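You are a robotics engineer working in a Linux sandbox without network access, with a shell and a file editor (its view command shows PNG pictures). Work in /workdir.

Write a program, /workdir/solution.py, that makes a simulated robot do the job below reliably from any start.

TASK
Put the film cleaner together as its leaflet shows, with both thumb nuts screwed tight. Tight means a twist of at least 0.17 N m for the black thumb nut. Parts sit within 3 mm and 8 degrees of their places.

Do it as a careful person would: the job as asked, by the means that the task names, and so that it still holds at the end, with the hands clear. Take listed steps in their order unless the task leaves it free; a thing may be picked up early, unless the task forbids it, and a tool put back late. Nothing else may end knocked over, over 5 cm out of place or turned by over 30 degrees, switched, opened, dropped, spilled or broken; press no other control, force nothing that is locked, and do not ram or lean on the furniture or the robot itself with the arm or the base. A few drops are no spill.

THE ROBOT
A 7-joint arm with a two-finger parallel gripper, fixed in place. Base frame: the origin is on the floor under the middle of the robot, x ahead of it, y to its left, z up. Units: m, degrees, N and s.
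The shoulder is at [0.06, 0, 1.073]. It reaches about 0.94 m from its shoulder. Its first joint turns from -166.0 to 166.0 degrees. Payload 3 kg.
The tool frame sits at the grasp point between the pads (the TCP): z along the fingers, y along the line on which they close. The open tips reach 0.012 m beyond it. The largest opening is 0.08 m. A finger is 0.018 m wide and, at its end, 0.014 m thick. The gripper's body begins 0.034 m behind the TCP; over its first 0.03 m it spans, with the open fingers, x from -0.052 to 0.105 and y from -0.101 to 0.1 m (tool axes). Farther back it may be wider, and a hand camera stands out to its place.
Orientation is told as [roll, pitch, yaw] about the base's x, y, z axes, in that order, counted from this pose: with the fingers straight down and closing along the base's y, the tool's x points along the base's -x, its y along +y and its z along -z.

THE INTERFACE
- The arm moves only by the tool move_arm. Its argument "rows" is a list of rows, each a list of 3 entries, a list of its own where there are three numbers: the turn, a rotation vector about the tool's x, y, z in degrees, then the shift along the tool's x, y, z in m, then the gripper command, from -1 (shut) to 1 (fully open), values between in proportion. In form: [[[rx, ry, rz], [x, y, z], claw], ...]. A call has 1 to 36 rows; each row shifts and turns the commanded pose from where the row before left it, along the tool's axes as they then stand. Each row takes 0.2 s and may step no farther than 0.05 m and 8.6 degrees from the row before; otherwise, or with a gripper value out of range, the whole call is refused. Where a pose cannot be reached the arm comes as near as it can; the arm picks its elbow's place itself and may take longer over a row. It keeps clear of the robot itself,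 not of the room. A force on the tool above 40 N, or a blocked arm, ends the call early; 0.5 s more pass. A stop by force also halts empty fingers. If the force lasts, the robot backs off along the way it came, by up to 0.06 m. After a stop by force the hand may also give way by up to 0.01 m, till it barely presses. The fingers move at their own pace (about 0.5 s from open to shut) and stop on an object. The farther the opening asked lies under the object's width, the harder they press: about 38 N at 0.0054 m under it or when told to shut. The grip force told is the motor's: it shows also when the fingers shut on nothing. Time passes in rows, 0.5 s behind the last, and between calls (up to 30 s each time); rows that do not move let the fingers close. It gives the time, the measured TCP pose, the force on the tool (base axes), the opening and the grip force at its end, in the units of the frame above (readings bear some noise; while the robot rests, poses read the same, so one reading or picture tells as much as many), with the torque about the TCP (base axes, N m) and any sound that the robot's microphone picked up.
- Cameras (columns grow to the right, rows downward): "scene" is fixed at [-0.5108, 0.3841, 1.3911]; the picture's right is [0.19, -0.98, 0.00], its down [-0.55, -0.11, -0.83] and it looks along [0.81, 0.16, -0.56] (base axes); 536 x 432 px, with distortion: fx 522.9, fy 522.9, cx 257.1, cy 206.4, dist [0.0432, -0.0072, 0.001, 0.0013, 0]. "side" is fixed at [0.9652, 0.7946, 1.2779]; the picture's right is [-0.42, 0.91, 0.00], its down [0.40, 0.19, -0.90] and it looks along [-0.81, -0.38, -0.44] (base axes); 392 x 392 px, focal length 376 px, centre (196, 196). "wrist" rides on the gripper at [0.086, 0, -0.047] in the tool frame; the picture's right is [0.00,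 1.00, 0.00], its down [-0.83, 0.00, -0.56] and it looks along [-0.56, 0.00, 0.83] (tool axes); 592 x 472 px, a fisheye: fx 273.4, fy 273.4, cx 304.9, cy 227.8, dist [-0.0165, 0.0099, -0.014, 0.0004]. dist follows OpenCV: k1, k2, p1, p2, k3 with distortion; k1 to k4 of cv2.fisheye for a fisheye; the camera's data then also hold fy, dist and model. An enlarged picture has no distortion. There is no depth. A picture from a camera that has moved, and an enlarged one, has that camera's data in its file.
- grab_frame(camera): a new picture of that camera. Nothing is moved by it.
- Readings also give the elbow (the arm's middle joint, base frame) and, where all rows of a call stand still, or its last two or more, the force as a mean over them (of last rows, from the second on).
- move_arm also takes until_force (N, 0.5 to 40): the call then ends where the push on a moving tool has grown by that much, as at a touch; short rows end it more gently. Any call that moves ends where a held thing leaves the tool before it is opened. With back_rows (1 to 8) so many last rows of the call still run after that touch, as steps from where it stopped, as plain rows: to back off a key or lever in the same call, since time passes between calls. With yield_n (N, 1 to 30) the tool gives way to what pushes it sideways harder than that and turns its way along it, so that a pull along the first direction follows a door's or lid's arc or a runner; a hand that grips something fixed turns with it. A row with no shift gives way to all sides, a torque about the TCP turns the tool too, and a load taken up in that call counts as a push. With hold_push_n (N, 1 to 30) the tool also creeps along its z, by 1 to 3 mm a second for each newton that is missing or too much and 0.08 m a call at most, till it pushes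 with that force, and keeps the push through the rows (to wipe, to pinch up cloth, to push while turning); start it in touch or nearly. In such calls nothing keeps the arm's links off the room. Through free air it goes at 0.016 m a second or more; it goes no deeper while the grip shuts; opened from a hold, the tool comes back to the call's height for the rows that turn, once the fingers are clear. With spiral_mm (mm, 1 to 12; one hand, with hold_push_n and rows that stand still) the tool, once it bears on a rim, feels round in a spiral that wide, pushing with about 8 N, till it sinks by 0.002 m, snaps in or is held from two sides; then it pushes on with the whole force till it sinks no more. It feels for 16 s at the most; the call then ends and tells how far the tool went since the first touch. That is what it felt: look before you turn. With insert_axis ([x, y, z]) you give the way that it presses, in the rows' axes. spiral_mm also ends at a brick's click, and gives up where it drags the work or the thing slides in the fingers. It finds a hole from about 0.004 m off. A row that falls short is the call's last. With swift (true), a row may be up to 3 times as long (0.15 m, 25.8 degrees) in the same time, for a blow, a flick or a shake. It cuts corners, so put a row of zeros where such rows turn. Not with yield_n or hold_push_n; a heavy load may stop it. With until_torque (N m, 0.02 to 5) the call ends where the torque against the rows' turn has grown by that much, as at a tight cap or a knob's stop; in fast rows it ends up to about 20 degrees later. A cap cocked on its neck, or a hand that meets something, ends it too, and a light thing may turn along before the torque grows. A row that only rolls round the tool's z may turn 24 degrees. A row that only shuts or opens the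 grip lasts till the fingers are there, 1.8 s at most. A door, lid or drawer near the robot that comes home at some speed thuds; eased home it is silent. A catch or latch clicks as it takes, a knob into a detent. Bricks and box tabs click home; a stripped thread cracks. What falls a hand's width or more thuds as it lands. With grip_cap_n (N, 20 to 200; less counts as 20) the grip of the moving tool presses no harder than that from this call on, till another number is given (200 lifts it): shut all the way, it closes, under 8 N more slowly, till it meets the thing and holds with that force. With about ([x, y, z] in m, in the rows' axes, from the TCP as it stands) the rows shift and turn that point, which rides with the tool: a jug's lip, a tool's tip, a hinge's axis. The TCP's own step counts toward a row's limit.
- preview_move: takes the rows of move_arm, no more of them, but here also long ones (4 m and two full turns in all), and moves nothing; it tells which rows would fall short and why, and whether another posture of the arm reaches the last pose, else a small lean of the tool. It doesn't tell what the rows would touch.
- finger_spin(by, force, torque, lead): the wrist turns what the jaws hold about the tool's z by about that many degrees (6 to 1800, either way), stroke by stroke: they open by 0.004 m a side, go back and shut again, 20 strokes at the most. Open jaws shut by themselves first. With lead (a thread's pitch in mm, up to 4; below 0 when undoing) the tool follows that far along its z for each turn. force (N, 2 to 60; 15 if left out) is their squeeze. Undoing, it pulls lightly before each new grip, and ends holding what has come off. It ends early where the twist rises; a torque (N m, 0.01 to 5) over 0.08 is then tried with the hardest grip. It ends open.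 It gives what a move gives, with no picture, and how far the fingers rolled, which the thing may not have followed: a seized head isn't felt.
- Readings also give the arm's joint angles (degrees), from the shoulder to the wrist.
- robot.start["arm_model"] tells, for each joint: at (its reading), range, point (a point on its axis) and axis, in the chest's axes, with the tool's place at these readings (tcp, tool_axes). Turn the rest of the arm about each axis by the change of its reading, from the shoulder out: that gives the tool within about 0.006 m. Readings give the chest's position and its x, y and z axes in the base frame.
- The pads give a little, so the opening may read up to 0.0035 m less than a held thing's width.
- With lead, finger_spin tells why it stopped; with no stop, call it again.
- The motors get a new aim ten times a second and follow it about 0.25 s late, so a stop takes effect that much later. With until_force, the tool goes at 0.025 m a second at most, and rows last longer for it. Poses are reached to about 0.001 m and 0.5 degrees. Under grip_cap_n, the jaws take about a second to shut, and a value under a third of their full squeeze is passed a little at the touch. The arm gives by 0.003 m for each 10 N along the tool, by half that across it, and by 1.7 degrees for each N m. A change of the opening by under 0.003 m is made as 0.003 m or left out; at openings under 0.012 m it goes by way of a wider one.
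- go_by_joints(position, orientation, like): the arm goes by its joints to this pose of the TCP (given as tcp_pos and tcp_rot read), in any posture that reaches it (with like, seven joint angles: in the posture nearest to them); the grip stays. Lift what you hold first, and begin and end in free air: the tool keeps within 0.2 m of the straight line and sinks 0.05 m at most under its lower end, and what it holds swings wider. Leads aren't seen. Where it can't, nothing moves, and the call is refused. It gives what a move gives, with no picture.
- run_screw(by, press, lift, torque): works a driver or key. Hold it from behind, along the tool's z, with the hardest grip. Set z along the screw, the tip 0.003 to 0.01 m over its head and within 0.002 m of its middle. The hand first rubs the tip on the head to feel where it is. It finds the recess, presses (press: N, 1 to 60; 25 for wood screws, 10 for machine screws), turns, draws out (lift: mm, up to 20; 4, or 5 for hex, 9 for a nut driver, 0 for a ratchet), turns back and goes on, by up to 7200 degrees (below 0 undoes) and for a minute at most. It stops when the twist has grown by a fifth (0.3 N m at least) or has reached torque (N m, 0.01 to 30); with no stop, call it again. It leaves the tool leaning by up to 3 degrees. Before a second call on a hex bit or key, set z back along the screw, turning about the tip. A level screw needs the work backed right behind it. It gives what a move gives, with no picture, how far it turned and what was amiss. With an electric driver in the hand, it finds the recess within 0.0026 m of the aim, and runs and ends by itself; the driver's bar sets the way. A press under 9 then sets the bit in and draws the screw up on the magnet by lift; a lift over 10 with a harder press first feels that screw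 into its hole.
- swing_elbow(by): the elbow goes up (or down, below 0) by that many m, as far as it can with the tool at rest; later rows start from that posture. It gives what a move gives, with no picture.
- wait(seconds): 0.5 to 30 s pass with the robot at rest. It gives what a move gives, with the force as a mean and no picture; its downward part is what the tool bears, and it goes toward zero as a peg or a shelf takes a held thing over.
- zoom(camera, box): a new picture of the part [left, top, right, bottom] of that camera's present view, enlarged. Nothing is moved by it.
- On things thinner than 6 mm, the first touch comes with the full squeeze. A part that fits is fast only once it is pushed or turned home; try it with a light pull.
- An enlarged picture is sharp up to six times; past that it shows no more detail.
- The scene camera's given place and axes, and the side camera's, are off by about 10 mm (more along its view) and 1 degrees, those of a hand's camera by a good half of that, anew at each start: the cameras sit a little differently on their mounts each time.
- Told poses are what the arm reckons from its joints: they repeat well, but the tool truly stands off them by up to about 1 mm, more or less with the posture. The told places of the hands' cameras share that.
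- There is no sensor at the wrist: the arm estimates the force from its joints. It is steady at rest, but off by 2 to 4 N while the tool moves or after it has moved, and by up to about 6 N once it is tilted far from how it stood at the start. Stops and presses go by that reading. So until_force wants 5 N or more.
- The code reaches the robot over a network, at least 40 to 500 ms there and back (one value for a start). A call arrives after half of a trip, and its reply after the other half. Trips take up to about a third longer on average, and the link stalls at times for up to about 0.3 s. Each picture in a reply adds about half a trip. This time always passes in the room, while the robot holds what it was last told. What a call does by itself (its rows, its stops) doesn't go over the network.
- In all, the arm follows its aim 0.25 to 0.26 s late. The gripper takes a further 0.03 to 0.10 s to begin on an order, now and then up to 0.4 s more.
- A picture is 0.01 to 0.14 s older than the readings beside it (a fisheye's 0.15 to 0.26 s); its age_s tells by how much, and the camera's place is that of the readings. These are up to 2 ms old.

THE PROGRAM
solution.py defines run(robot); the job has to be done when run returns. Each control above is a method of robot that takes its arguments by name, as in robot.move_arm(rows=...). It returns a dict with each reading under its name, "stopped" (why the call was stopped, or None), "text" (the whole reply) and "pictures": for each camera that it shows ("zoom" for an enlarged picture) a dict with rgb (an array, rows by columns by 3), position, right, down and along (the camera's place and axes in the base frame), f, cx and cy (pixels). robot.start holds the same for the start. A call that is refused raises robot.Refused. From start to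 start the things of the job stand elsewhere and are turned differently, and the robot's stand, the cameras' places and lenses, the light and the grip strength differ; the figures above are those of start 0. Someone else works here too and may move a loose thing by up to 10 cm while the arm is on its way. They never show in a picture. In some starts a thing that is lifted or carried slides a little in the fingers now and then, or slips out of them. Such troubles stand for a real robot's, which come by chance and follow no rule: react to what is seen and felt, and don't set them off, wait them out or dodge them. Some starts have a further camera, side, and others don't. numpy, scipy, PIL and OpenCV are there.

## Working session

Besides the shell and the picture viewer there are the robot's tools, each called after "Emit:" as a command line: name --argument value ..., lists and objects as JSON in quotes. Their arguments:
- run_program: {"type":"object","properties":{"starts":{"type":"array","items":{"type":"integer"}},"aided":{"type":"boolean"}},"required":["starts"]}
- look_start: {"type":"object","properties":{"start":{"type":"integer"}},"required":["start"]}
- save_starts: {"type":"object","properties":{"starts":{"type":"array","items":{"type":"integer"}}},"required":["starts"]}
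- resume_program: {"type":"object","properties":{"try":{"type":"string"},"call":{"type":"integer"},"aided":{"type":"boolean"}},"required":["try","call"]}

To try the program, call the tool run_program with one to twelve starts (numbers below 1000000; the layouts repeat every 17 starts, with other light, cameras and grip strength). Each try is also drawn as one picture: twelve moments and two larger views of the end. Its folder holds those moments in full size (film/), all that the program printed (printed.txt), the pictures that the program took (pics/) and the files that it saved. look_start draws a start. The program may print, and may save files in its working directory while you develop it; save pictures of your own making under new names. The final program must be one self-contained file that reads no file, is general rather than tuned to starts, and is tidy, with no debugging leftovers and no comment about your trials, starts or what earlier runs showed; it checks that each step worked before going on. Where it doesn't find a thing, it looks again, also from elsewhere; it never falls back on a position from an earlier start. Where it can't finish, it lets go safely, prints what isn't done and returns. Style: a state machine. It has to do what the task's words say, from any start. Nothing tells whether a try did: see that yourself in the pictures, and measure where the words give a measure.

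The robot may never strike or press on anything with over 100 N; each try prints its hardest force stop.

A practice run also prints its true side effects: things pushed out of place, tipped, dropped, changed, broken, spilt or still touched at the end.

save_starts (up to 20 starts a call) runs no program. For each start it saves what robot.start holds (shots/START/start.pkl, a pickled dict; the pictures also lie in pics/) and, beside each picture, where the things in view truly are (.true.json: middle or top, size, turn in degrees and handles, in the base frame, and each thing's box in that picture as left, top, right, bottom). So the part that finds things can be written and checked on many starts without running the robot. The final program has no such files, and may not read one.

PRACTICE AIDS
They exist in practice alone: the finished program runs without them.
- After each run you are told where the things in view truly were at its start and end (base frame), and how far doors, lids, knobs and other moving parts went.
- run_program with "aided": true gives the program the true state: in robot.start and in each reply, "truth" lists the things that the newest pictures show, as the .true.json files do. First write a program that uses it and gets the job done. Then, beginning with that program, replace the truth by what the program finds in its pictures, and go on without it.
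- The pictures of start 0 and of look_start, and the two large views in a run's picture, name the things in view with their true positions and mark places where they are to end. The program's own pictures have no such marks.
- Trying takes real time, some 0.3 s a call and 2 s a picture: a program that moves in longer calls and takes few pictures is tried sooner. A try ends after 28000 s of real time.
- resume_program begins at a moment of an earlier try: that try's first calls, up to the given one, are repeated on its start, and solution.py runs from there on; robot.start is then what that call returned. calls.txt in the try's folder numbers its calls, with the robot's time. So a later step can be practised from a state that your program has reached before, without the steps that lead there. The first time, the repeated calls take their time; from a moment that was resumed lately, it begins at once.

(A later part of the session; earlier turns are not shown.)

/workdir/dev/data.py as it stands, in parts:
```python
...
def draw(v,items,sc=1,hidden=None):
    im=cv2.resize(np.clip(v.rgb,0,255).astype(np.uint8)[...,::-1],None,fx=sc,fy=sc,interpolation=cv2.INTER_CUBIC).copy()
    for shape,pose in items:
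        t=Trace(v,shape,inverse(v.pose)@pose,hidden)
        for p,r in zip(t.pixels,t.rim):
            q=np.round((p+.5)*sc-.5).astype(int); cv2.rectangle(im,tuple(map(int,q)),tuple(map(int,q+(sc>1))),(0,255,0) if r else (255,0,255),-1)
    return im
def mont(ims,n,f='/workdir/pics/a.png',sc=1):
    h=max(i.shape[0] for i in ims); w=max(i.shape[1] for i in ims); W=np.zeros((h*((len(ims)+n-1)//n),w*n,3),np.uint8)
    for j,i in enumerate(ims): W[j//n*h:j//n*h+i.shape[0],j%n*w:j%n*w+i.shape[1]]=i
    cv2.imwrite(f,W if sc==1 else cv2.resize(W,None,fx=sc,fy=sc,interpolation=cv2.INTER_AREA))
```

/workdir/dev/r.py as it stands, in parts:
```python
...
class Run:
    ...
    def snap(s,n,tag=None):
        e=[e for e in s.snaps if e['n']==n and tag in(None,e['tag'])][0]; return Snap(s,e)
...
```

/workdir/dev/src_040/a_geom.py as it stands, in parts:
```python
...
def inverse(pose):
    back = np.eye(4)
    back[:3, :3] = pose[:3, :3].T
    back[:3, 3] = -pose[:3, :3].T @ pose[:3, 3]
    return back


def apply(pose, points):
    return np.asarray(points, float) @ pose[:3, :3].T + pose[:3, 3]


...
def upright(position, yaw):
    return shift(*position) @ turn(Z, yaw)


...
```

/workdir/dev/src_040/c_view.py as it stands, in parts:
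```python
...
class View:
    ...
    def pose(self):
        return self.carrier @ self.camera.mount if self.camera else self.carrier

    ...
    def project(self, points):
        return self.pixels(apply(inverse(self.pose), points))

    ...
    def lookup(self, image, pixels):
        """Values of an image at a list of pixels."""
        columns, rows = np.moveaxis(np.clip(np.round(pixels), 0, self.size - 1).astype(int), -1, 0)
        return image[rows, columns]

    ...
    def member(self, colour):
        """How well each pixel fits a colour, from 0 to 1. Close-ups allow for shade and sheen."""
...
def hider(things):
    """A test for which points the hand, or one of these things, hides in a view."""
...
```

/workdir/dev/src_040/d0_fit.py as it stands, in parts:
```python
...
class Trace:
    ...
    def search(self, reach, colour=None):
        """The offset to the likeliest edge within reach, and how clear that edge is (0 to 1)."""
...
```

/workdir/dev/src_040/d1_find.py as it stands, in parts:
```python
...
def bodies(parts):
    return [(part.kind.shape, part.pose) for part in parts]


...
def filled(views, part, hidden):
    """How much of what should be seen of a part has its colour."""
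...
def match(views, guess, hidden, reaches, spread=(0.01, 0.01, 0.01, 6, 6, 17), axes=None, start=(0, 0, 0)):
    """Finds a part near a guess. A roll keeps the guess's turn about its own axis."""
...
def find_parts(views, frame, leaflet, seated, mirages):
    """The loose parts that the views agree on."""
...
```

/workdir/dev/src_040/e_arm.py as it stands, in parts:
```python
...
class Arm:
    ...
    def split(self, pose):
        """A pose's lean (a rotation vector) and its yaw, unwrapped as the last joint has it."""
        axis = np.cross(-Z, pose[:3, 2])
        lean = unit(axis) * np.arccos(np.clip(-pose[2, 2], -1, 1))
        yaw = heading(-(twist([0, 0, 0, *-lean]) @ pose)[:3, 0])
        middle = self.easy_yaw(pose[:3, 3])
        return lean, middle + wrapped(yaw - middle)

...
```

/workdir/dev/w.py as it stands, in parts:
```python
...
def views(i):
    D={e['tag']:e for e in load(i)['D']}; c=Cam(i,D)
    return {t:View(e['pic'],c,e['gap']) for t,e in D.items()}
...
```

Emit:
run_program --starts '[411,412,413,414,415,416,423,425,429,431,433]' --aided true

```text
start 411: the program ran to its end; ended at 1463 s after 655 calls; force stops 0; side effects: none; picture: runs/043_start411/film.png
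truly, at the start (base frame, m): white adhesive roll middle [0.121, 0.556, 0.753], turned -168.0 degrees; blue tacky roll middle [0.515, 0.412, 0.751], turned 38.0 degrees; blue tacky roll middle [0.221, 0.627, 0.751], turned 177.0 degrees; white adhesive roll middle [0.109, 0.445, 0.763], turned 91.0 degrees; red pressure block middle [0.477, 0.58, 0.752], turned 175.0 degrees; red pressure block middle [0.363, 0.351, 0.752], turned 174.0 degrees; yellow bridge middle [0.067, 0.575, 0.744], turned -158.0 degrees; black thumb nut middle [0.382, 0.587, 0.747], turned 167.0 degrees; black thumb nut middle [0.222, 0.516, 0.747], turned 164.0 degrees
truly, at the end (base frame, m): white adhesive roll middle [0.1, 0.46, 0.84], turned 0.0 degrees; blue tacky roll middle [0.1, 0.46, 0.794], turned 0.0 degrees; blue tacky roll middle [0.101, 0.46, 0.816], turned -180.0 degrees; white adhesive roll middle [0.099, 0.46, 0.77], turned -180.0 degrees; red pressure block middle [0.162, 0.459, 0.856], turned 0.0 degrees; red pressure block middle [0.038, 0.461, 0.856], turned 1.0 degrees; yellow bridge middle [0.1, 0.46, 0.873], turned -180.0 degrees; black thumb nut middle [0.012, 0.46, 0.885], turned -164.0 degrees; black thumb nut middle [0.188, 0.46, 0.885], turned 163.0 degrees; film cleaner leaflet middle [0.18, 0.769, 0.873], turned 0.0 degrees; green driver card middle [-0.122, 0.573, 0.766], turned 0.0 degrees; green driver card middle [-0.122, 0.607, 0.766], turned 0.0 degrees; blue pattern card middle [-0.122, 0.539, 0.766], turned 0.0 degrees; green driver card middle [-0.122, 0.505, 0.766], turned 0.0 degrees; green driver card middle [-0.122, 0.471, 0.766], turned 0.0 degrees; purple blade fuse middle [-0.135, 0.416, 0.755], turned 0.0 degrees
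seat: the arm stopped: stopped in row 10: the held thing left the tool; the commanded pose is now the measured one
grip: the thumb nut is not seen in the fingers
set down: the arm stopped: stopped in row 4: the held thing left the tool; the commanded pose is now the measured one
set down: the arm stopped: stopped in row 6: the held thing left the tool; the commanded pose is now the measured one
grip: the thumb nut is not seen in the fingers
The film cleaner is put together, and both thumb nuts are tight.

start 412: the program ran to its end; ended at 1413 s after 515 calls; force stops 0; side effects: none; picture: runs/043_start412/film.png
truly, at the start (base frame, m): white adhesive roll middle [0.407, 0.624, 0.753], turned -15.0 degrees; blue tacky roll middle [0.43, 0.339, 0.753], turned -119.0 degrees; blue tacky roll middle [0.189, 0.533, 0.759], turned -8.0 degrees; white adhesive roll middle [0.41, 0.547, 0.762], turned 0.0 degrees; red pressure block middle [0.547, 0.722, 0.752], turned -126.0 degrees; red pressure block middle [0.539, 0.636, 0.752], turned 76.0 degrees; yellow bridge middle [0.171, 0.542, 0.744], turned 9.0 degrees; black thumb nut middle [0.572, 0.551, 0.747], turned 101.0 degrees; black thumb nut middle [0.527, 0.437, 0.747], turned 61.0 degrees; green driver card middle [-0.022, 0.471, 0.766], turned 0.0 degrees; green driver card middle [-0.022, 0.505, 0.766], turned 0.0 degrees; purple blade fuse middle [-0.035, 0.416, 0.755], turned 0.0 degrees; purple blade fuse middle [-0.035, 0.382, 0.755], turned 0.0 degrees; blue pattern card middle [-0.022, 0.539, 0.766], turned 0.0 degrees; purple blade fuse middle [-0.035, 0.348, 0.755], turned 0.0 degrees; green driver card middle [-0.022, 0.573, 0.766], turned 0.0 degrees
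truly, at the end (base frame, m): white adhesive roll middle [0.2, 0.46, 0.84], turned -180.0 degrees; blue tacky roll middle [0.2, 0.46, 0.794], turned 0.0 degrees; blue tacky roll middle [0.2, 0.46, 0.816], turned -180.0 degrees; white adhesive roll middle [0.199, 0.46, 0.77], turned 0.0 degrees; red pressure block middle [0.263, 0.459, 0.856], turned 0.0 degrees; red pressure block middle [0.137, 0.459, 0.856], turned -180.0 degrees; yellow bridge middle [0.2, 0.46, 0.873], turned 0.0 degrees; black thumb nut middle [0.288, 0.46, 0.885], turned 164.0 degrees; black thumb nut middle [0.112, 0.46, 0.885], turned 155.0 degrees; green driver card middle [-0.022, 0.471, 0.766], turned 0.0 degrees; purple blade fuse middle [-0.035, 0.382, 0.755], turned 0.0 degrees; purple blade fuse middle [-0.035, 0.348, 0.755], turned 0.0 degrees; green driver card middle [-0.022, 0.505, 0.766], turned 0.0 degrees; purple blade fuse middle [-0.035, 0.416, 0.755], turned 0.0 degrees; purple blade fuse middle [-0.035, 0.314, 0.755], turned 0.0 degrees; blue pattern card middle [-0.022, 0.539, 0.766], turned 0.0 degrees
The film cleaner is put together, and both thumb nuts are tight.

start 413: the program ran to its end; ended at 1696 s after 724 calls; force stops 0; side effects: none; picture: runs/043_start413/film.png
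truly, at the start (base frame, m): white adhesive roll middle [0.397, 0.382, 0.762], turned -45.0 degrees; blue tacky roll middle [0.247, 0.421, 0.756], turned -133.0 degrees; blue tacky roll middle [0.273, 0.567, 0.761], turned 14.0 degrees; white adhesive roll middle [0.313, 0.331, 0.753], turned 120.0 degrees; red pressure block middle [0.422, 0.161, 0.752], turned 101.0 degrees; red pressure block middle [0.477, 0.267, 0.752], turned 64.0 degrees; yellow bridge middle [0.333, 0.618, 0.744], turned -55.0 degrees; black thumb nut middle [0.354, 0.179, 0.747], turned 77.0 degrees; black thumb nut middle [0.673, 0.528, 0.747], turned 108.0 degrees
truly, at the end (base frame, m): white adhesive roll middle [0.254, 0.537, 0.77], turned -45.0 degrees; blue tacky roll middle [0.255, 0.537, 0.816], turned -45.0 degrees; blue tacky roll middle [0.256, 0.537, 0.794], turned -45.0 degrees; white adhesive roll middle [0.255, 0.537, 0.84], turned 135.0 degrees; red pressure block middle [0.298, 0.493, 0.856], turned 135.0 degrees; red pressure block middle [0.211, 0.58, 0.856], turned 135.0 degrees; yellow bridge middle [0.255, 0.538, 0.873], turned -45.0 degrees; black thumb nut middle [0.192, 0.6, 0.885], turned 95.0 degrees; black thumb nut middle [0.317, 0.475, 0.885], turned -135.0 degrees; film cleaner leaflet middle [0.506, 0.729, 0.873], turned -45.0 degrees; green driver card middle [0.178, 0.774, 0.766], turned -45.0 degrees; blue pattern card middle [0.154, 0.75, 0.766], turned -45.0 degrees; green driver card middle [0.202, 0.798, 0.766], turned -45.0 degrees; green driver card middle [0.129, 0.726, 0.766], turned -45.0 degrees; green driver card middle [0.105, 0.702, 0.766], turned -45.0 degrees; purple blade fuse middle [0.057, 0.672, 0.755], turned -45.0 degrees
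approach: the white roll is not where it was
set down: the arm stopped: stopped in row 20: the held thing left the tool; the commanded pose is now the measured one
examine: the thumb nut is not where it was
examine: the thumb nut is not where it was
examine: the thumb nut is not where it was
examine: the thumb nut is not where it was
plan: there is no way to take the thumb nut
plan: there is no way to take the thumb nut
plan: there is no way to take the thumb nut
approach: the thumb nut is not where it was
plan: there is no way to take the thumb nut
plan: there is no way to take the thumb nut
grip: the hand met something on its way to the thumb nut
The film cleaner is put together, and both thumb nuts are tight.

start 414: the program ran to its end; ended at 1318 s after 590 calls; force stops 0; side effects: none; picture: runs/043_start414/film.png
truly, at the start (base frame, m): white adhesive roll middle [0.487, 0.72, 0.753], turned -75.0 degrees; blue tacky roll middle [0.328, 0.502, 0.751], turned -20.0 degrees; blue tacky roll middle [0.107, 0.647, 0.761], turned -148.0 degrees; white adhesive roll middle [0.31, 0.697, 0.762], turned 0.0 degrees; red pressure block middle [0.274, 0.754, 0.752], turned -134.0 degrees; red pressure block middle [0.427, 0.501, 0.752], turned 176.0 degrees; yellow bridge middle [0.051, 0.747, 0.744], turned 175.0 degrees; black thumb nut middle [0.484, 0.58, 0.747], turned -160.0 degrees; black thumb nut middle [0.14, 0.452, 0.747], turned 33.0 degrees
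truly, at the end (base frame, m): white adhesive roll middle [0.099, 0.61, 0.84], turned 0.0 degrees; blue tacky roll middle [0.101, 0.61, 0.794], turned 0.0 degrees; blue tacky roll middle [0.1, 0.61, 0.816], turned 0.0 degrees; white adhesive roll middle [0.1, 0.61, 0.77], turned -180.0 degrees; red pressure block middle [0.038, 0.611, 0.856], turned 0.0 degrees; red pressure block middle [0.162, 0.611, 0.856], turned 0.0 degrees; yellow bridge middle [0.099, 0.61, 0.873], turned 0.0 degrees; black thumb nut middle [0.012, 0.61, 0.885], turned -32.0 degrees; black thumb nut middle [0.188, 0.61, 0.885], turned 134.0 degrees; green driver card middle [-0.122, 0.621, 0.766], turned 0.0 degrees; purple blade fuse middle [-0.135, 0.532, 0.755], turned 0.0 degrees; purple blade fuse middle [-0.135, 0.498, 0.755], turned 0.0 degrees; purple blade fuse middle [-0.135, 0.566, 0.755], turned 0.0 degrees; green driver card middle [-0.122, 0.655, 0.766], turned 0.0 degrees; purple blade fuse middle [-0.135, 0.464, 0.755], turned 0.0 degrees; blue pattern card middle [-0.122, 0.689, 0.766], turned 0.0 degrees
grip: the arm stopped: stopped in row 7: the held thing left the tool; the commanded pose is now the measured one
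grip: the arm stopped: stopped in row 7: the held thing left the tool; the commanded pose is now the measured one
seat: the arm stopped: stopped in row 5: the held thing left the tool; the commanded pose is now the measured one
seat: the fingers are empty
The film cleaner is put together, and both thumb nuts are tight.

start 415: the program ran to its end; ended at 1461 s after 678 calls; force stops 0; side effects: none; picture: runs/043_start415/film.png
truly, at the start (base frame, m): white adhesive roll middle [0.336, 0.31, 0.753], turned 21.0 degrees; blue tacky roll middle [0.439, 0.69, 0.751], turned 7.0 degrees; blue tacky roll middle [0.43, 0.631, 0.751], turned 4.0 degrees; white adhesive roll middle [0.023, 0.614, 0.753], turned -76.0 degrees; red pressure block middle [0.13, 0.657, 0.752], turned 39.0 degrees; red pressure block middle [0.423, 0.393, 0.752], turned 168.0 degrees; yellow bridge middle [0.269, 0.459, 0.744], turned 85.0 degrees; black thumb nut middle [0.487, 0.448, 0.747], turned -36.0 degrees; black thumb nut middle [0.341, 0.425, 0.747], turned 178.0 degrees
truly, at the end (base frame, m): white adhesive roll middle [0.15, 0.51, 0.77], turned 0.0 degrees; blue tacky roll middle [0.15, 0.51, 0.816], turned 0.0 degrees; blue tacky roll middle [0.151, 0.51, 0.794], turned 0.0 degrees; white adhesive roll middle [0.15, 0.51, 0.84], turned 0.0 degrees; red pressure block middle [0.212, 0.511, 0.856], turned 180.0 degrees; red pressure block middle [0.089, 0.511, 0.856], turned 180.0 degrees; yellow bridge middle [0.15, 0.51, 0.873], turned 180.0 degrees; black thumb nut middle [0.062, 0.51, 0.885], turned 84.0 degrees; black thumb nut middle [0.238, 0.51, 0.885], turned 132.0 degrees; purple blade fuse middle [-0.085, 0.398, 0.755], turned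 0.0 degrees; green driver card middle [-0.072, 0.521, 0.766], turned 0.0 degrees; purple blade fuse middle [-0.085, 0.432, 0.755], turned 0.0 degrees; purple blade fuse middle [-0.085, 0.364, 0.755], turned 0.0 degrees; purple blade fuse middle [-0.085, 0.466, 0.755], turned 0.0 degrees; green driver card middle [-0.072, 0.555, 0.766], turned 0.0 degrees; blue pattern card middle [-0.072, 0.589, 0.766], turned 0.0 degrees
seat: the arm stopped: stopped in row 8: the held thing left the tool; the commanded pose is now the measured one
set down: the arm stopped: stopped in row 30: the held thing left the tool; the commanded pose is now the measured one
The film cleaner is put together, and both thumb nuts are tight.

start 416: the program ran to its end; ended at 1279 s after 548 calls; force stops 0; side effects: none; picture: runs/043_start416/film.png
truly, at the start (base frame, m): white adhesive roll middle [0.644, 0.064, 0.762], turned -45.0 degrees; blue tacky roll middle [0.541, -0.025, 0.751], turned -26.0 degrees; blue tacky roll middle [0.526, 0.355, 0.759], turned 27.0 degrees; white adhesive roll middle [0.716, 0.192, 0.755], turned 89.0 degrees; red pressure block middle [0.593, 0.01, 0.752], turned 90.0 degrees; red pressure block middle [0.654, -0.148, 0.752], turned -20.0 degrees; yellow bridge middle [0.56, 0.33, 0.744], turned -53.0 degrees; black thumb nut middle [0.713, -0.023, 0.747], turned 107.0 degrees; black thumb nut middle [0.918, 0.107, 0.747], turned -16.0 degrees
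truly, at the end (base frame, m): white adhesive roll middle [0.502, 0.22, 0.77], turned 135.0 degrees; blue tacky roll middle [0.502, 0.218, 0.794], turned 135.0 degrees; blue tacky roll middle [0.502, 0.22, 0.816], turned 135.0 degrees; white adhesive roll middle [0.502, 0.219, 0.84], turned 135.0 degrees; red pressure block middle [0.458, 0.263, 0.856], turned 135.0 degrees; red pressure block middle [0.546, 0.175, 0.856], turned 135.0 degrees; yellow bridge middle [0.503, 0.219, 0.873], turned 135.0 degrees; black thumb nut middle [0.44, 0.281, 0.885], turned 161.0 degrees; black thumb nut middle [0.564, 0.157, 0.885], turned 58.0 degrees; green driver card middle [0.353, 0.384, 0.766], turned -45.0 degrees; purple blade fuse middle [0.281, 0.33, 0.755], turned -45.0 degrees; purple blade fuse middle [0.257, 0.306, 0.755], turned -45.0 degrees; purple blade fuse middle [0.305, 0.354, 0.755], turned -45.0 degrees; purple blade fuse middle [0.233, 0.282, 0.755], turned -45.0 degrees; green driver card middle [0.377, 0.408, 0.766], turned -45.0 degrees; blue pattern card middle [0.401, 0.432, 0.766], turned -45.0 degrees
seat: the arm stopped: stopped in row 3: the held thing left the tool; the commanded pose is now the measured one
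grip: the arm stopped: stopped in row 7: the held thing left the tool; the commanded pose is now the measured one
The film cleaner is put together, and both thumb nuts are tight.

start 423: the program ran to its end; ended at 1030 s after 424 calls; force stops 0; side effects: none; picture: runs/043_start423/film.png
truly, at the start (base frame, m): white adhesive roll middle [0.045, 0.651, 0.758], turned -60.0 degrees; blue tacky roll middle [0.331, 0.452, 0.753], turned 62.0 degrees; blue tacky roll middle [0.414, 0.707, 0.751], turned 165.0 degrees; white adhesive roll middle [0.43, 0.447, 0.753], turned -92.0 degrees; red pressure block middle [0.499, 0.497, 0.752], turned 93.0 degrees; red pressure block middle [0.471, 0.619, 0.752], turned -154.0 degrees; yellow bridge middle [0.056, 0.702, 0.744], turned 1.0 degrees; black thumb nut middle [0.088, 0.468, 0.747], turned -7.0 degrees; black thumb nut middle [0.398, 0.551, 0.747], turned 108.0 degrees; purple blade fuse middle [-0.135, 0.414, 0.755], turned 0.0 degrees; purple blade fuse middle [-0.135, 0.448, 0.755], turned 0.0 degrees
truly, at the end (base frame, m): white adhesive roll middle [0.1, 0.56, 0.84], turned 0.0 degrees; blue tacky roll middle [0.1, 0.56, 0.794], turned -180.0 degrees; blue tacky roll middle [0.101, 0.56, 0.816], turned -180.0 degrees; white adhesive roll middle [0.1, 0.56, 0.77], turned 0.0 degrees; red pressure block middle [0.038, 0.559, 0.856], turned -180.0 degrees; red pressure block middle [0.162, 0.559, 0.856], turned 0.0 degrees; yellow bridge middle [0.101, 0.56, 0.873], turned 180.0 degrees; black thumb nut middle [0.012, 0.56, 0.885], turned 50.0 degrees; black thumb nut middle [0.188, 0.56, 0.885], turned -148.0 degrees; green driver card middle [-0.122, 0.571, 0.766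], turned 0.0 degrees; purple blade fuse middle [-0.135, 0.482, 0.755], turned 0.0 degrees; purple blade fuse middle [-0.135, 0.448, 0.755], turned 0.0 degrees; purple blade fuse middle [-0.135, 0.516, 0.755], turned 0.0 degrees; purple blade fuse middle [-0.135, 0.414, 0.755], turned 0.0 degrees; green driver card middle [-0.122, 0.605, 0.766], turned 0.0 degrees; blue pattern card middle [-0.122, 0.639, 0.766], turned 0.0 degrees
The film cleaner is put together, and both thumb nuts are tight.

start 425: the program ran to its end; ended at 1186 s after 485 calls; force stops 0; side effects: none; picture: runs/043_start425/film.png
truly, at the start (base frame, m): white adhesive roll middle [0.416, 0.41, 0.753], turned 164.0 degrees; blue tacky roll middle [0.205, 0.491, 0.751], turned 61.0 degrees; blue tacky roll middle [0.046, 0.614, 0.751], turned -174.0 degrees; white adhesive roll middle [0.262, 0.729, 0.753], turned 165.0 degrees; red pressure block middle [0.132, 0.715, 0.752], turned -130.0 degrees; red pressure block middle [0.411, 0.763, 0.752], turned -79.0 degrees; yellow bridge middle [0.103, 0.648, 0.744], turned 8.0 degrees; black thumb nut middle [0.242, 0.405, 0.747], turned -66.0 degrees; black thumb nut middle [0.367, 0.695, 0.747], turned 90.0 degrees; purple blade fuse middle [-0.135, 0.448, 0.755], turned 0.0 degrees; purple blade fuse middle [-0.135, 0.414, 0.755], turned 0.0 degrees; purple blade fuse middle [-0.135, 0.482, 0.755], turned 0.0 degrees; green driver card middle [-0.122, 0.571, 0.766], turned 0.0 degrees; purple blade fuse middle [-0.135, 0.516, 0.755], turned 0.0 degrees; green driver card middle [-0.122, 0.605, 0.766], turned 0.0 degrees; blue pattern card middle [-0.122, 0.639, 0.766], turned 0.0 degrees
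truly, at the end (base frame, m): white adhesive roll middle [0.1, 0.56, 0.77], turned 0.0 degrees; blue tacky roll middle [0.101, 0.56, 0.794], turned -180.0 degrees; blue tacky roll middle [0.101, 0.56, 0.816], turned 180.0 degrees; white adhesive roll middle [0.1, 0.56, 0.84], turned 180.0 degrees; red pressure block middle [0.162, 0.561, 0.856], turned 0.0 degrees; red pressure block middle [0.039, 0.56, 0.856], turned 0.0 degrees; yellow bridge middle [0.1, 0.56, 0.873], turned 180.0 degrees; black thumb nut middle [0.188, 0.56, 0.885], turned -1.0 degrees; black thumb nut middle [0.012, 0.56, 0.885], turned 142.0 degrees; purple blade fuse middle [-0.135, 0.448, 0.755], turned 0.0 degrees; purple blade fuse middle [-0.135, 0.414, 0.755], turned 0.0 degrees; purple blade fuse middle [-0.135, 0.482, 0.755], turned 0.0 degrees; green driver card middle [-0.122, 0.571, 0.766], turned 0.0 degrees; purple blade fuse middle [-0.135, 0.516, 0.755], turned 0.0 degrees; green driver card middle [-0.122, 0.605, 0.766], turned 0.0 degrees; blue pattern card middle [-0.122, 0.639, 0.766], turned 0.0 degrees
The film cleaner is put together, and both thumb nuts are tight.

start 429: the program ran to its end; ended at 1162 s after 508 calls; force stops 0; side effects: none; picture: runs/043_start429/film.png
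truly, at the start (base frame, m): white adhesive roll middle [0.407, 0.624, 0.753], turned -15.0 degrees; blue tacky roll middle [0.43, 0.339, 0.753], turned -119.0 degrees; blue tacky roll middle [0.189, 0.533, 0.759], turned -8.0 degrees; white adhesive roll middle [0.41, 0.547, 0.762], turned 0.0 degrees; red pressure block middle [0.547, 0.722, 0.752], turned -126.0 degrees; red pressure block middle [0.539, 0.636, 0.752], turned 76.0 degrees; yellow bridge middle [0.171, 0.542, 0.744], turned 9.0 degrees; black thumb nut middle [0.572, 0.551, 0.747], turned 101.0 degrees; black thumb nut middle [0.527, 0.437, 0.747], turned 61.0 degrees
truly, at the end (base frame, m): white adhesive roll middle [0.2, 0.46, 0.84], turned 180.0 degrees; blue tacky roll middle [0.2, 0.46, 0.816], turned 0.0 degrees; blue tacky roll middle [0.201, 0.46, 0.794], turned 0.0 degrees; white adhesive roll middle [0.2, 0.46, 0.77], turned 0.0 degrees; red pressure block middle [0.262, 0.461, 0.856], turned 0.0 degrees; red pressure block middle [0.138, 0.459, 0.856], turned -180.0 degrees; yellow bridge middle [0.2, 0.461, 0.873], turned 0.0 degrees; black thumb nut middle [0.288, 0.46, 0.885], turned 154.0 degrees; black thumb nut middle [0.112, 0.46, 0.885], turned 145.0 degrees; green driver card middle [-0.022, 0.471, 0.766], turned 0.0 degrees; purple blade fuse middle [-0.035, 0.382, 0.755], turned 0.0 degrees; purple blade fuse middle [-0.035, 0.348, 0.755], turned 0.0 degrees; purple blade fuse middle [-0.035, 0.416, 0.755], turned 0.0 degrees; purple blade fuse middle [-0.035, 0.314, 0.755], turned 0.0 degrees; green driver card middle [-0.022, 0.505, 0.766], turned 0.0 degrees; blue pattern card middle [-0.022, 0.539, 0.766], turned 0.0 degrees
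The film cleaner is put together, and both thumb nuts are tight.

start 431: the program ran to its end; ended at 1197 s after 518 calls; force stops 0; side effects: none; picture: runs/043_start431/film.png
truly, at the start (base frame, m): white adhesive roll middle [0.487, 0.72, 0.753], turned -75.0 degrees; blue tacky roll middle [0.328, 0.502, 0.751], turned -20.0 degrees; blue tacky roll middle [0.107, 0.647, 0.761], turned -148.0 degrees; white adhesive roll middle [0.31, 0.697, 0.762], turned 0.0 degrees; red pressure block middle [0.273, 0.754, 0.752], turned -134.0 degrees; red pressure block middle [0.426, 0.501, 0.752], turned 176.0 degrees; yellow bridge middle [0.051, 0.747, 0.744], turned 175.0 degrees; black thumb nut middle [0.484, 0.58, 0.747], turned -160.0 degrees; black thumb nut middle [0.14, 0.452, 0.747], turned 33.0 degrees; green driver card middle [-0.122, 0.621, 0.766], turned 0.0 degrees; purple blade fuse middle [-0.135, 0.532, 0.755], turned 0.0 degrees; purple blade fuse middle [-0.135, 0.566, 0.755], turned 0.0 degrees; purple blade fuse middle [-0.135, 0.498, 0.755], turned 0.0 degrees; green driver card middle [-0.122, 0.655, 0.766], turned 0.0 degrees; purple blade fuse middle [-0.135, 0.464, 0.755], turned 0.0 degrees; blue pattern card middle [-0.122, 0.689, 0.766], turned 0.0 degrees
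truly, at the end (base frame, m): white adhesive roll middle [0.1, 0.61, 0.84], turned 0.0 degrees; blue tacky roll middle [0.101, 0.61, 0.794], turned 0.0 degrees; blue tacky roll middle [0.1, 0.61, 0.816], turned 0.0 degrees; white adhesive roll middle [0.1, 0.61, 0.77], turned 0.0 degrees; red pressure block middle [0.038, 0.609, 0.856], turned 0.0 degrees; red pressure block middle [0.162, 0.61, 0.856], turned 0.0 degrees; yellow bridge middle [0.1, 0.61, 0.873], turned 180.0 degrees; black thumb nut middle [0.012, 0.61, 0.885], turned 156.0 degrees; black thumb nut middle [0.188, 0.61, 0.885], turned 127.0 degrees; green driver card middle [-0.122, 0.621, 0.766], turned 0.0 degrees; purple blade fuse middle [-0.135, 0.532, 0.755], turned 0.0 degrees; purple blade fuse middle [-0.135, 0.566, 0.755], turned 0.0 degrees; purple blade fuse middle [-0.135, 0.498, 0.755], turned 0.0 degrees; green driver card middle [-0.122, 0.655, 0.766], turned 0.0 degrees; purple blade fuse middle [-0.135, 0.464, 0.755], turned 0.0 degrees; blue pattern card middle [-0.122, 0.689, 0.766], turned 0.0 degrees
seat: the arm stopped: stopped in row 7: the held thing left the tool; the commanded pose is now the measured one
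seat: the arm stopped: stopped in row 13: the held thing left the tool; the commanded pose is now the measured one
The film cleaner is put together, and both thumb nuts are tight.

start 433: the program ran to its end; ended at 1040 s after 450 calls; force stops 0; side effects: none; picture: runs/043_start433/film.png
truly, at the start (base frame, m): white adhesive roll middle [0.644, 0.064, 0.762], turned -45.0 degrees; blue tacky roll middle [0.541, -0.025, 0.751], turned -27.0 degrees; blue tacky roll middle [0.526, 0.355, 0.759], turned 26.0 degrees; white adhesive roll middle [0.716, 0.192, 0.755], turned 89.0 degrees; red pressure block middle [0.593, 0.01, 0.752], turned 90.0 degrees; red pressure block middle [0.654, -0.148, 0.752], turned -20.0 degrees; yellow bridge middle [0.56, 0.33, 0.744], turned -53.0 degrees; black thumb nut middle [0.713, -0.023, 0.747], turned 107.0 degrees; black thumb nut middle [0.918, 0.107, 0.747], turned -16.0 degrees
truly, at the end (base frame, m): white adhesive roll middle [0.502, 0.219, 0.77], turned -45.0 degrees; blue tacky roll middle [0.502, 0.219, 0.794], turned -45.0 degrees; blue tacky roll middle [0.503, 0.219, 0.816], turned 135.0 degrees; white adhesive roll middle [0.502, 0.219, 0.84], turned 135.0 degrees; red pressure block middle [0.459, 0.263, 0.856], turned 135.0 degrees; red pressure block middle [0.547, 0.176, 0.856], turned -45.0 degrees; yellow bridge middle [0.502, 0.219, 0.873], turned 135.0 degrees; black thumb nut middle [0.44, 0.281, 0.885], turned 156.0 degrees; black thumb nut middle [0.564, 0.157, 0.885], turned 88.0 degrees; purple blade fuse middle [0.257, 0.306, 0.755], turned -45.0 degrees; purple blade fuse middle [0.233, 0.282, 0.755], turned -45.0 degrees; purple blade fuse middle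 [0.281, 0.33, 0.755], turned -45.0 degrees; green driver card middle [0.353, 0.384, 0.766], turned -45.0 degrees; purple blade fuse middle [0.305, 0.354, 0.755], turned -45.0 degrees; green driver card middle [0.377, 0.408, 0.766], turned -45.0 degrees; blue pattern card middle [0.401, 0.432, 0.766], turned -45.0 degrees
The film cleaner is put together, and both thumb nuts are tight.
```

```bash
cd /workdir; awk '/left the tool/{f=1} f' runs/043_start413/log.txt | grep -v "PLAN\|EXAMINE\|SURVEY\|RECOVER\|APPROACH\|go_by" | cut -c1-165 | head -52; echo; grep -B4 "not seen in the fingers" runs/043_start411/log.txt | cut -c1-170
```

```text
[307   567]    > move_arm {} stopped in row 20: the held thing left the tool; the commanded pose is now the measured one None  F [0.4, 1.2, 0.2] gap 0.0 tcp [ -99.7 
[307   567]   !! Setback('the arm stopped: stopped in row 20: the held thing left the tool; the commanded pose is now the measured one')
[318   584]   found 3 in 4 views 2.2s: yellow [ -27 -130    4] | black [ 324 -183    8] | black [302 290   7]
[318   584]   task yellow seats=True cost 0.1 play 16 w 26 hold [15.0  0.0  8.7] tool [ -12.2 -130.2   12.8] z[   0.0    0.0 -100.0] cam 1  0.3s
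[322   592]   near 0.99 moved [0.3 0.0 0.2] 0.2 ERR [-0.5 -0.1  0.3] dyaw -0.1 ttilt 0
[324   594]   near 0.99 moved [0.2 0.0 0.4] 0.0 ERR [-0.6 -0.2  0.5] dyaw -0.1 ttilt 0
[324   594] GRIP 6
[328   599]   held 1.00 moved [-0.5  0.0 -0.0] rot [ 0.0  0.3 -0.1] gap 0.0256 27.7 ERR [-0.6 -0.1  0.3] dyaw -0.0 ttilt 0
[329   602] SEAT 6
[331   605]   held 1.00 moved [-0.1 -0.1  0.2] rot [ 0.1 -0.2 -0.0] gap 0.0256 27.8 ERR [ 0.0 -0.3  0.5] dyaw 0.0 ttilt 0
[331   605]   frame 0.75 [-0.0  0.6 -0.0] rot [-0.0 -0.0 -0.0]
[334   610]   lowered, 1.0 above; err [0.1 0.4 1.0] [-0.1  0.1 -0.0] F [-0.5 -0.6  0.7] [ 15.6   0.5 142.6] z[  -0.2   -0.2 -100.0] cam -0
[338   615] CHECK_SEAT 6
[343   624]   frame 0.89 [ 0.2 -0.5  0.0] rot [ 0.0 -0.0  0.1]
[343   624]   frame 0.77 [ 0.1  0.5 -0.5] rot [ 0.0 -0.0  0.0]
[343   624]   seat yellow 0.96 off [-0.2  0.7 -0.0] askew 0.7 ERR [-0.2  0.1  0.9] dyaw 0.1 ttilt 0
[352   636]   found 2 in 4 views 1.9s: black [ 324 -183    7] | black [280 -61   7]
[357   650]   lie 0.94 rank 0 [ 323.3 -183.9    7.8] yaw 62.0 xz -0.3 tilt 0.3 ERR [-0.2 -0.0  0.8] dyaw 0.0 ttilt 0 1.0s
[357   650]   task black seats=True cost 0.0 play 16 w 23 hold [0.0 0.0 8.7] tool [ 323.3 -183.8   16.5] z[  -0.2   -0.5 -100.0] cam -43  0.4s
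[361   656]   near 0.98 moved [-0.5  0.2  0.2] 1.3 ERR [-0.8  0.2  1.0] dyaw -1.2 ttilt 0
[363   658]   near 0.98 moved [-0.6  0.3 -0.1] 0.4 ERR [-0.8  0.3  0.7] dyaw 0.1 ttilt 0
[363   658] GRIP 7
[367   663]   held 0.98 moved [ 0.1 -0.1 -0.0] rot [-0.0  0.0  0.0] gap 0.0224 28.4 ERR [-0.5  0.2 -0.1] dyaw 0.1 ttilt 0
[368   666] SEAT 7
[370   671]   held 0.89 moved [ 0.1  0.1 -0.0] rot [-0.0 -0.3  0.1] gap 0.0216 27.8 ERR [-0.1 -0.6  0.8] dyaw 6.8 ttilt 0
[370   671]   frame 1.00 [ 0.1 -0.0 -0.0] rot [0.0 0.0 0.0]
[373   676]    > move_arm {'until_force': 5} stopped in row 5: the force on the tool changed by as much as was asked; the commanded pose now lies on the row's line, 
[373   676]   lowered, 1.1 above; err [0.1 0.1 1.1] [-0.0 -0.1 -0.3] F [-1.8 -0.9  0.8] [-88.1  -0.0 159.1] z[   0.4   -0.0 -100.0] cam -15
[373   676] START_THREAD 7
[377   685] SPIN_DOWN 7
[381   720]    > finger_spin {'by': 360, 'force': 20, 'torque': 0.22, 'lead': 1.0} None None 360.0 F [0.4, -0.5, 0.2] gap 0.0348 tcp [-87.5  -0.3 153.1]
[383   748]    > finger_spin {'by': 360, 'force': 20, 'torque': 0.22, 'lead': 1.0} None None 360.0 F [-0.8, 0.2, 0.9] gap 0.035 tcp [-88.1   0.1 153.6]
[385   776]    > finger_spin {'by': 360, 'force': 20, 'torque': 0.22, 'lead': 1.0} None None 360.0 F [-0.1, -0.4, 0.1] gap 0.035 tcp [-87.8   0.0 153.1]
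[387   804]    > finger_spin {'by': 360, 'force': 20, 'torque': 0.22, 'lead': 1.0} None None 360.0 F [-0.3, 0.1, 1.1] gap 0.035 tcp [-87.7  -0.0 153.1]
[389   834]    > finger_spin {'by': 360, 'force': 20, 'torque': 0.22, 'lead': 1.0} None None 360.0 F [-0.9, -0.2, 1.8] gap 0.0348 tcp [-87.6  -0.2 153.5]
[391   860]    > finger_spin {'by': 360, 'force': 20, 'torque': 0.22, 'lead': 1.0} the twist at the wrist rose to the torque asked for None 214.0 F [-0.1, -0.7, 0.0]
[391   860] TIGHTEN 7
[407   878]   borne 0.32 [-10.0  -7.0 -10.0 -12.0 -12.0   7.0  15.0  30.0  37.0]
[407   878] CHECK_SEAT 7
[413   892]   frame 1.00 [ 0.0  0.0 -0.0] rot [-0.0  0.0 -0.0]
[413   892]   frame 0.87 [0.1 0.3 0.0] rot [-0.0  0.0 -0.0]
[413   892]   seat black 0.99 off [-0.0 -0.2 -0.1] askew 0.1 ERR [ 0.4 -0.1  0.4] dyaw 0.4 ttilt 0
[422   910]   found 1 in 4 views 1.5s: black [280 -61   7]
[426   926]   lie 0.23 rank 1 [274.7 -64.0   7.2] yaw 8.9 xz 9.9 tilt 47.8 ERR [ -28.3 -352.5    0.2] dyaw 6.0 ttilt 0 1.0s
[426   926]   !! Setback('the thumb nut is not where it was')
[436   942]   found 1 in 4 views 1.6s: black [284 -23   7]
[440   955]   lie 0.30 rank 2 [278.1 -18.9  10.7] yaw 72.1 xz 14.2 tilt 86.3 ERR [ -24.9 -307.4    3.7] dyaw 9.2 ttilt 0 0.9s
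[440   955]   !! Setback('the thumb nut is not where it was')
[450   971]   found 1 in 4 views 1.6s: black [280 -61   7]
[455   988]   lie 0.43 rank 2 [272.1 -59.8   9.2] yaw 106.0 xz 15.0 tilt 90.7 ERR [ -31.0 -348.3    2.2] dyaw 13.1 ttilt 0 0.9s
[455   988]   !! Setback('the thumb nut is not where it was')
[468  1011]   found 1 in 4 views 1.5s: black [280 -61   7]

[453   973]   near 0.98 moved [-0.7  0.4  0.3] 1.8 ERR [-1.3 -0.1  0.4] dyaw 0.6 ttilt 0
[455   975]   near 0.95 moved [-0.4  0.4  0.5] 1.8 ERR [-1.1 -0.1  0.6] dyaw 0.5 ttilt 0
[455   975] GRIP 8
[459   979]   held 0.33 moved [-4.3 -0.0 -7.9] rot [-0.1  1.2  0.0] gap 0.022 38.0 ERR [-2.0 -0.2  8.8] dyaw 0.7 ttilt 0
[459   979]   !! Setback('the thumb nut is not seen in the fingers')
--
[533  1114]   near 1.00 moved [-0.6  0.3  0.1] 4.3 ERR [-1.0 -0.5  0.4] dyaw -12.5 ttilt 0
[535  1115]   near 0.97 moved [-0.4  0.3  0.1] 2.3 ERR [-0.8 -0.5  0.5] dyaw 10.9 ttilt 0
[535  1115] GRIP 8
[539  1120]   held 0.31 moved [-2.5 -0.1 -3.7] rot [-0.0  0.4  0.0] gap 0.023 38.1 ERR [-2.0 -0.4  3.6] dyaw 11.4 ttilt 0
[539  1120]   !! Setback('the thumb nut is not seen in the fingers')
```

```bash
cd /workdir; export OMP_NUM_THREADS=1; awk '$2>1011 || /^\[[5-9]/' runs/043_start413/log.txt | grep "found\|lie\|task\|!!" | awk -F'[][ ]+' '$3>1000' | cut -c1-150 | head -36; cat > /tmp/q.py <<'E'
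exec(open('/workdir/dev/r.py').read())
R=Run('043_start413'); s=R.snap(422,'survey'); ims=[]
p=Part(NUT,upright(apply(s.frame,[.303,.289,.0075]),0))
for v in s.views:
    im=draw(v,[(NUT.shape,s.parts[0].pose)]); q=v.project(p.pose[:3,3]); cv2.circle(im,tuple(map(int,q)),18,(0,0,255),1); ims.append(im[:,60:560])
R=Run('043_start411')
for n in (459,539):
    s=R.snap(n,'held'); ims.append(cv2.resize(draw(s.views[0],[(NUT.shape,s.guess)]),(472,472)))
mont(ims,3)
E
python3 /tmp/q.py
```

```text
[468  1011]   found 1 in 4 views 1.5s: black [280 -61   7]
[472  1021]   lie 0.38 rank 1 [272.0 -63.8   8.4] yaw -77.2 xz 11.2 tilt 43.3 ERR [ -31.1 -352.3    1.4] dyaw 9.8 ttilt 0 0.9s
[472  1021]   !! Setback('the thumb nut is not where it was')
[482  1037]   found 1 in 4 views 1.6s: black [279 -61   7]
[486  1052]   lie 0.48 rank 2 [271.9 -60.2   8.1] yaw 102.4 xz 13.9 tilt 94.2 ERR [ -31.2 -348.7    1.1] dyaw 9.5 ttilt 0 0.9s
[486  1052]   !! Setback('there is no way to take the thumb nut')
[502  1093]   found 0 in 4 views 1.7s: 
[512  1111]   found 1 in 9 views 4.3s: black [-215  237   14]
[517  1124]   lie 0.51 rank 1 [-220.7  237.7   15.2] yaw -78.2 xz 12.1 tilt 46.8 ERR [-132.3  237.8 -129.8] dyaw -8.1 ttilt 0 0.8s
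[517  1124]   !! Setback('there is no way to take the thumb nut')
[527  1140]   found 1 in 4 views 1.7s: black [283  57   7]
[531  1155]   lie 0.37 rank 2 [274.9  57.2  10.8] yaw -107.2 xz 14.7 tilt 89.3 ERR [ -28.1 -231.3    3.8] dyaw 9.9 ttilt 0 1.0s
[531  1155]   !! Setback('there is no way to take the thumb nut')
[541  1184]   found 0 in 4 views 1.6s: 
[551  1202]   found 1 in 9 views 4.3s: black [281   8   7]
[555  1213]   lie 0.51 rank 1 [279.4   6.3  13.1] yaw -77.6 xz 11.1 tilt 48.6 ERR [ -23.7 -282.2    6.1] dyaw 9.5 ttilt 0 1.1s
[555  1213]   task black seats=False cost 10.6 play 16 w 23 hold [ 2.8 10.6 -4.2] tool [289.8   6.7  18.6] z[   1.1    0.3 -100.0] cam -178  0.6s
[559  1222]   !! Setback('the thumb nut is not where it was')
[570  1239]   found 1 in 4 views 1.7s: black [279 -62   7]
[574  1254]   lie 0.37 rank 2 [274.4 -60.0   8.6] yaw -61.3 xz 14.6 tilt 89.6 ERR [ -28.7 -348.5    1.5] dyaw -4.2 ttilt 0 0.9s
[574  1254]   !! Setback('there is no way to take the thumb nut')
[584  1289]   found 1 in 4 views 1.6s: black [-40  22  58]
[589  1299]   lie 0.39 rank 2 [-43.2  20.0  61.3] yaw 130.4 xz 16.0 tilt 89.6 ERR [ 45.2  20.0 -83.7] dyaw -9.6 ttilt 0 1.0s
[589  1299]   !! Setback('there is no way to take the thumb nut')
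[599  1331]   found 1 in 4 views 1.6s: black [280 -61   7]
[603  1346]   lie 0.48 rank 2 [280.2 -59.2  10.7] yaw 93.2 xz 14.7 tilt 89.8 ERR [ -22.8 -347.7    3.6] dyaw 0.3 ttilt 0 0.9s
[603  1346]   task black seats=False cost 8.6 play 16 w 23 hold [ 2.8 10.5 10.9] tool [291.1 -58.5  21.6] z[-70.3  -4.3 -71.0] cam -177  2.1s
[610  1360]    > move_arm {'until_force': 9} stopped in row 9: the force on the tool changed by as much as was asked; the commanded pose now lies on t
[610  1360]   !! Setback('the hand met something on its way to the thumb nut')
[621  1376]   found 1 in 4 views 1.7s: black [303 285  11]
[626  1390]   lie 0.90 rank 0 [302.6 288.6   7.8] yaw 64.0 xz -0.3 tilt 0.5 ERR [-0.5  0.1  0.8] dyaw 1.1 ttilt 0 1.0s
[626  1390]   task black seats=False cost 5.3 play 16 w 23 hold [-0.4 -1.4  8.3] tool [303.7 287.7  16.1] z[-40.9  35.1 -84.2] cam -41  1.1s
[656  1440]   found 1 in 4 views 0.4s: black [ 270 -129    7]
[660  1448]   lie 0.93 rank 0 [ 269.8 -129.2    7.4] yaw 66.5 xz -0.1 tilt 0.6 ERR [-0.0  0.9  0.3] dyaw 0.6 ttilt 0 0.9s
[660  1448]   task black seats=True cost 0.1 play 16 w 23 hold [0.0 0.0 8.7] tool [ 269.9 -129.2   16.1] z[  -1.0    0.3 -100.0] cam -99  0.4s
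```

View /workdir/pics/a.png

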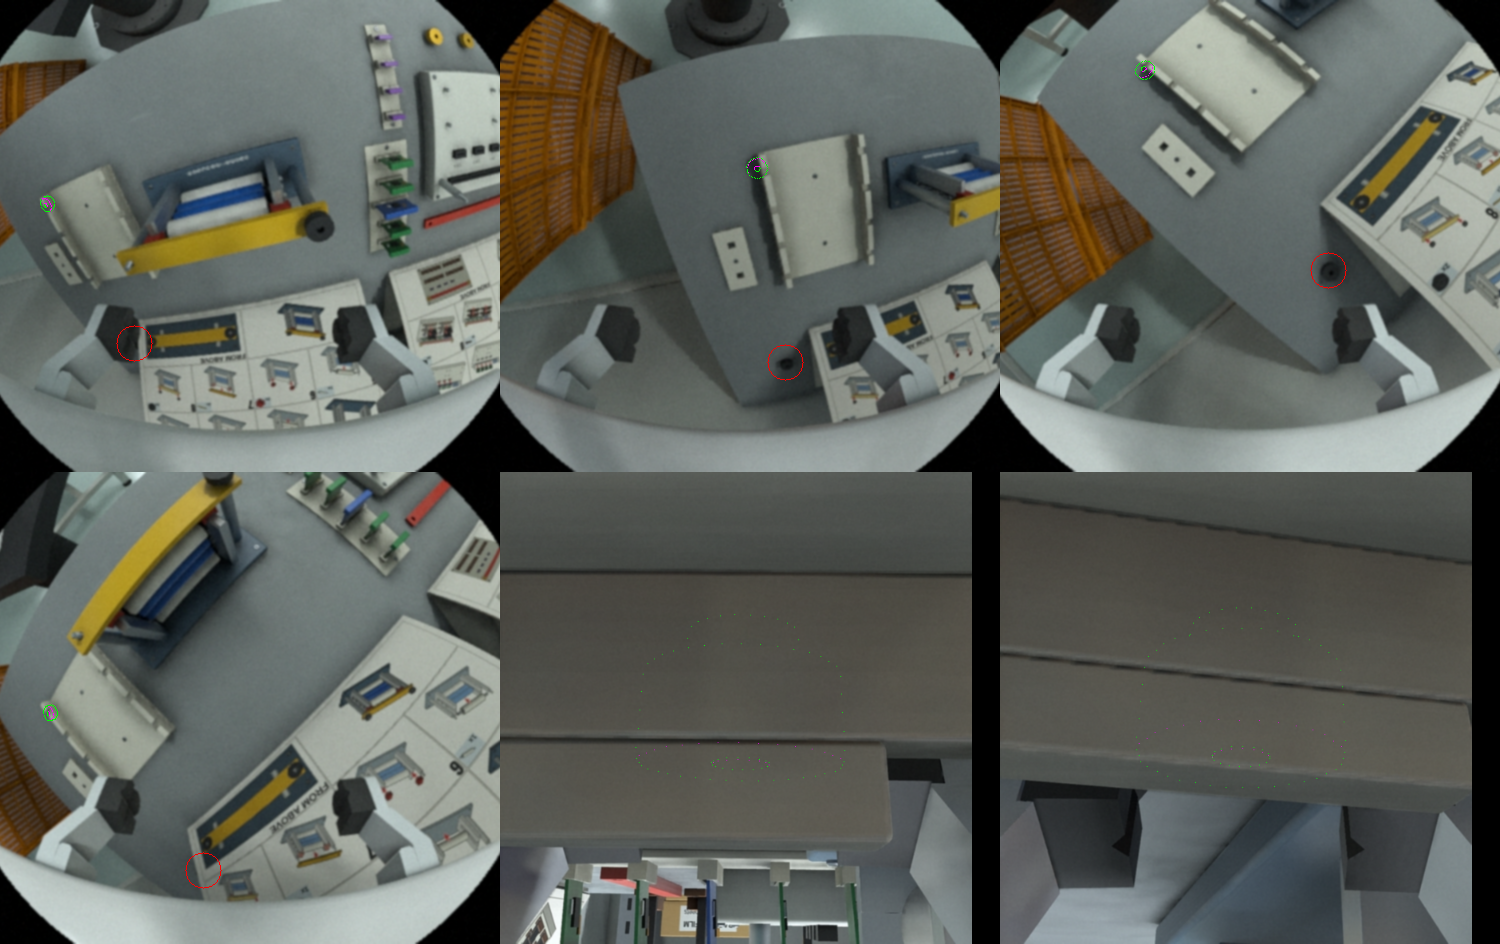

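```bash
cd /workdir; export OMP_NUM_THREADS=1; python3 - <<'E'
import glob,re,numpy as np
T={'lie':[],'near':[],'held':[]};M={'lie':[],'near':[],'held':[]}
for f in sorted(glob.glob('runs/0[34]*/log.txt')):
    if int(f[5:8])<34: continue
    for l in open(f):
        m=re.search(r'\]   (lie|near|held) (-?[\d.]+) .*ERR \[([^\]]*)\]',l)
        if m: (T if np.linalg.norm(np.array(m[3].split(),float))<4 else M)[m[1]].append(float(m[2]))
for k in T: print(k,len(T[k]),'true lowest',np.sort(T[k])[:10],'| wrong highest',np.sort(M[k])[::-1][:14])
E
cat > dev/t_nut.py <<'E'
# candidates that find_parts tries for nuts in a survey snap
exec(open('/workdir/dev/r.py').read())
def trace(s):
    G=globals(); pl=G['plausible']; m=G['match']; last=[None]
    def m2(*a,**k): last[0]=m(*a,**k); return last[0]
    def p2(part,*a):
        r=pl(part,*a)
        if part.kind is NUT: print('    ',(apply(inverse(s.frame),part.pose[:3,3])*1000).round(),f'score {last[0].score:.2f} plaus {r:.2f}')
        return r
    G['match'],G['plausible']=m2,p2
    try: return find_parts(s.views,s.frame,s.leaflet,s.seated,[])
    finally: G['match'],G['plausible']=m,pl
if len(sys.argv)>1:
  R=Run(sys.argv[1])
  for n in sys.argv[2:]:
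    s=R.snap(int(n),'survey'); trace(s)
    for t in s.truth:
        if t['name']=='black thumb nut' and t['centre'][2]<.8:
            p=Part(NUT,upright(t['centre'],t['yaw'])); hid=hider([(FRAME,s.frame),(FITTINGS,s.frame)]+bodies(s.seated)); 
            f=match(s.views,p,hid,(.004,.003,.002)); c=p.pose[None,:3,3]
            print(n,'truth',apply(inverse(s.frame),p.pose[:3,3])*1000,f'score {f.score:.2f} filled {filled(s.views,f.part,hid):.2f}','votes',[f"{v.lookup(v.member('black'),v.project(c))[0]:.2f}{'h'*int(hid(v,c)[0])}{'L'*int(hider([(LEAFLET,s.leaflet)])(v,c)[0])}{'b'*int(hider([(LEAFLET,s.leaflet)])(v,2*c-v.eye)[0])}" for v in s.views])
E
python3 dev/t_nut.py 043_start413 422 512
```

```text
lie 278 true lowest [0.63 0.66 0.66 0.67 0.68 0.69 0.69 0.69 0.69 0.7 ] | wrong highest [0.87 0.84 0.81 0.77 0.65 0.51 0.51 0.48 0.48 0.43 0.42 0.42 0.4  0.39]
near 1086 true lowest [0.6  0.61 0.66 0.7  0.7  0.72 0.72 0.74 0.74 0.75] | wrong highest [1.   1.   0.99 0.99 0.97 0.95 0.94 0.83 0.82 0.75 0.71 0.68 0.54 0.54]
held 1007 true lowest [0.   0.   0.   0.52 0.54 0.55 0.56 0.6  0.6  0.61] | wrong highest [0.97 0.96 0.96 0.95 0.92 0.88 0.86 0.85 0.85 0.85 0.82 0.81 0.77 0.77]
     [284.0  81.0  12.0] score 0.31 plaus 1.00
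     [280.0 -61.0  -6.0] score 0.52 plaus 1.00
     [281.0 -25.0   6.0] score 0.22 plaus 0.54
     [281.0  33.0  -0.0] score 0.38 plaus 0.78
     [279.0  -7.0  16.0] score 0.11 plaus 0.62
     [285.0  66.0  13.0] score 0.33 plaus 1.00
     [280.0  19.0   9.0] score 0.16 plaus 0.38
     [282.0  46.0  15.0] score 0.20 plaus 1.00
     [279.0 -41.0   5.0] score 0.21 plaus 0.70
422 truth [303.1 288.5   7.0] score 0.26 filled 0.60 votes ['1.00hLb', '1.00', '1.00', '0.00Lb']
     [-215.0  237.0   14.0] score 0.44 plaus 1.00
     [280.0 -61.0  -4.0] score 0.42 plaus 0.70
     [280.0  85.0  -2.0] score 0.30 plaus 0.46
     [280.0 -30.0  -1.0] score 0.25 plaus 0.70
     [281.0  22.0  -1.0] score 0.28 plaus 0.78
     [279.0 -13.0   0.0] score 0.29 plaus 0.86
     [283.0  33.0  -3.0] score 0.35 plaus 1.00
     [280.0  68.0  -1.0] score 0.23 plaus 0.78
     [302.0 290.0   7.0] score 0.35 plaus 1.00
512 truth [303.1 288.5   7.0] score 0.36 filled 0.71 votes ['1.00hLb', '1.00', '1.00', '0.00Lb', '0.05Lb', '0.00hLb', '1.00', '1.00', '0.00']
```

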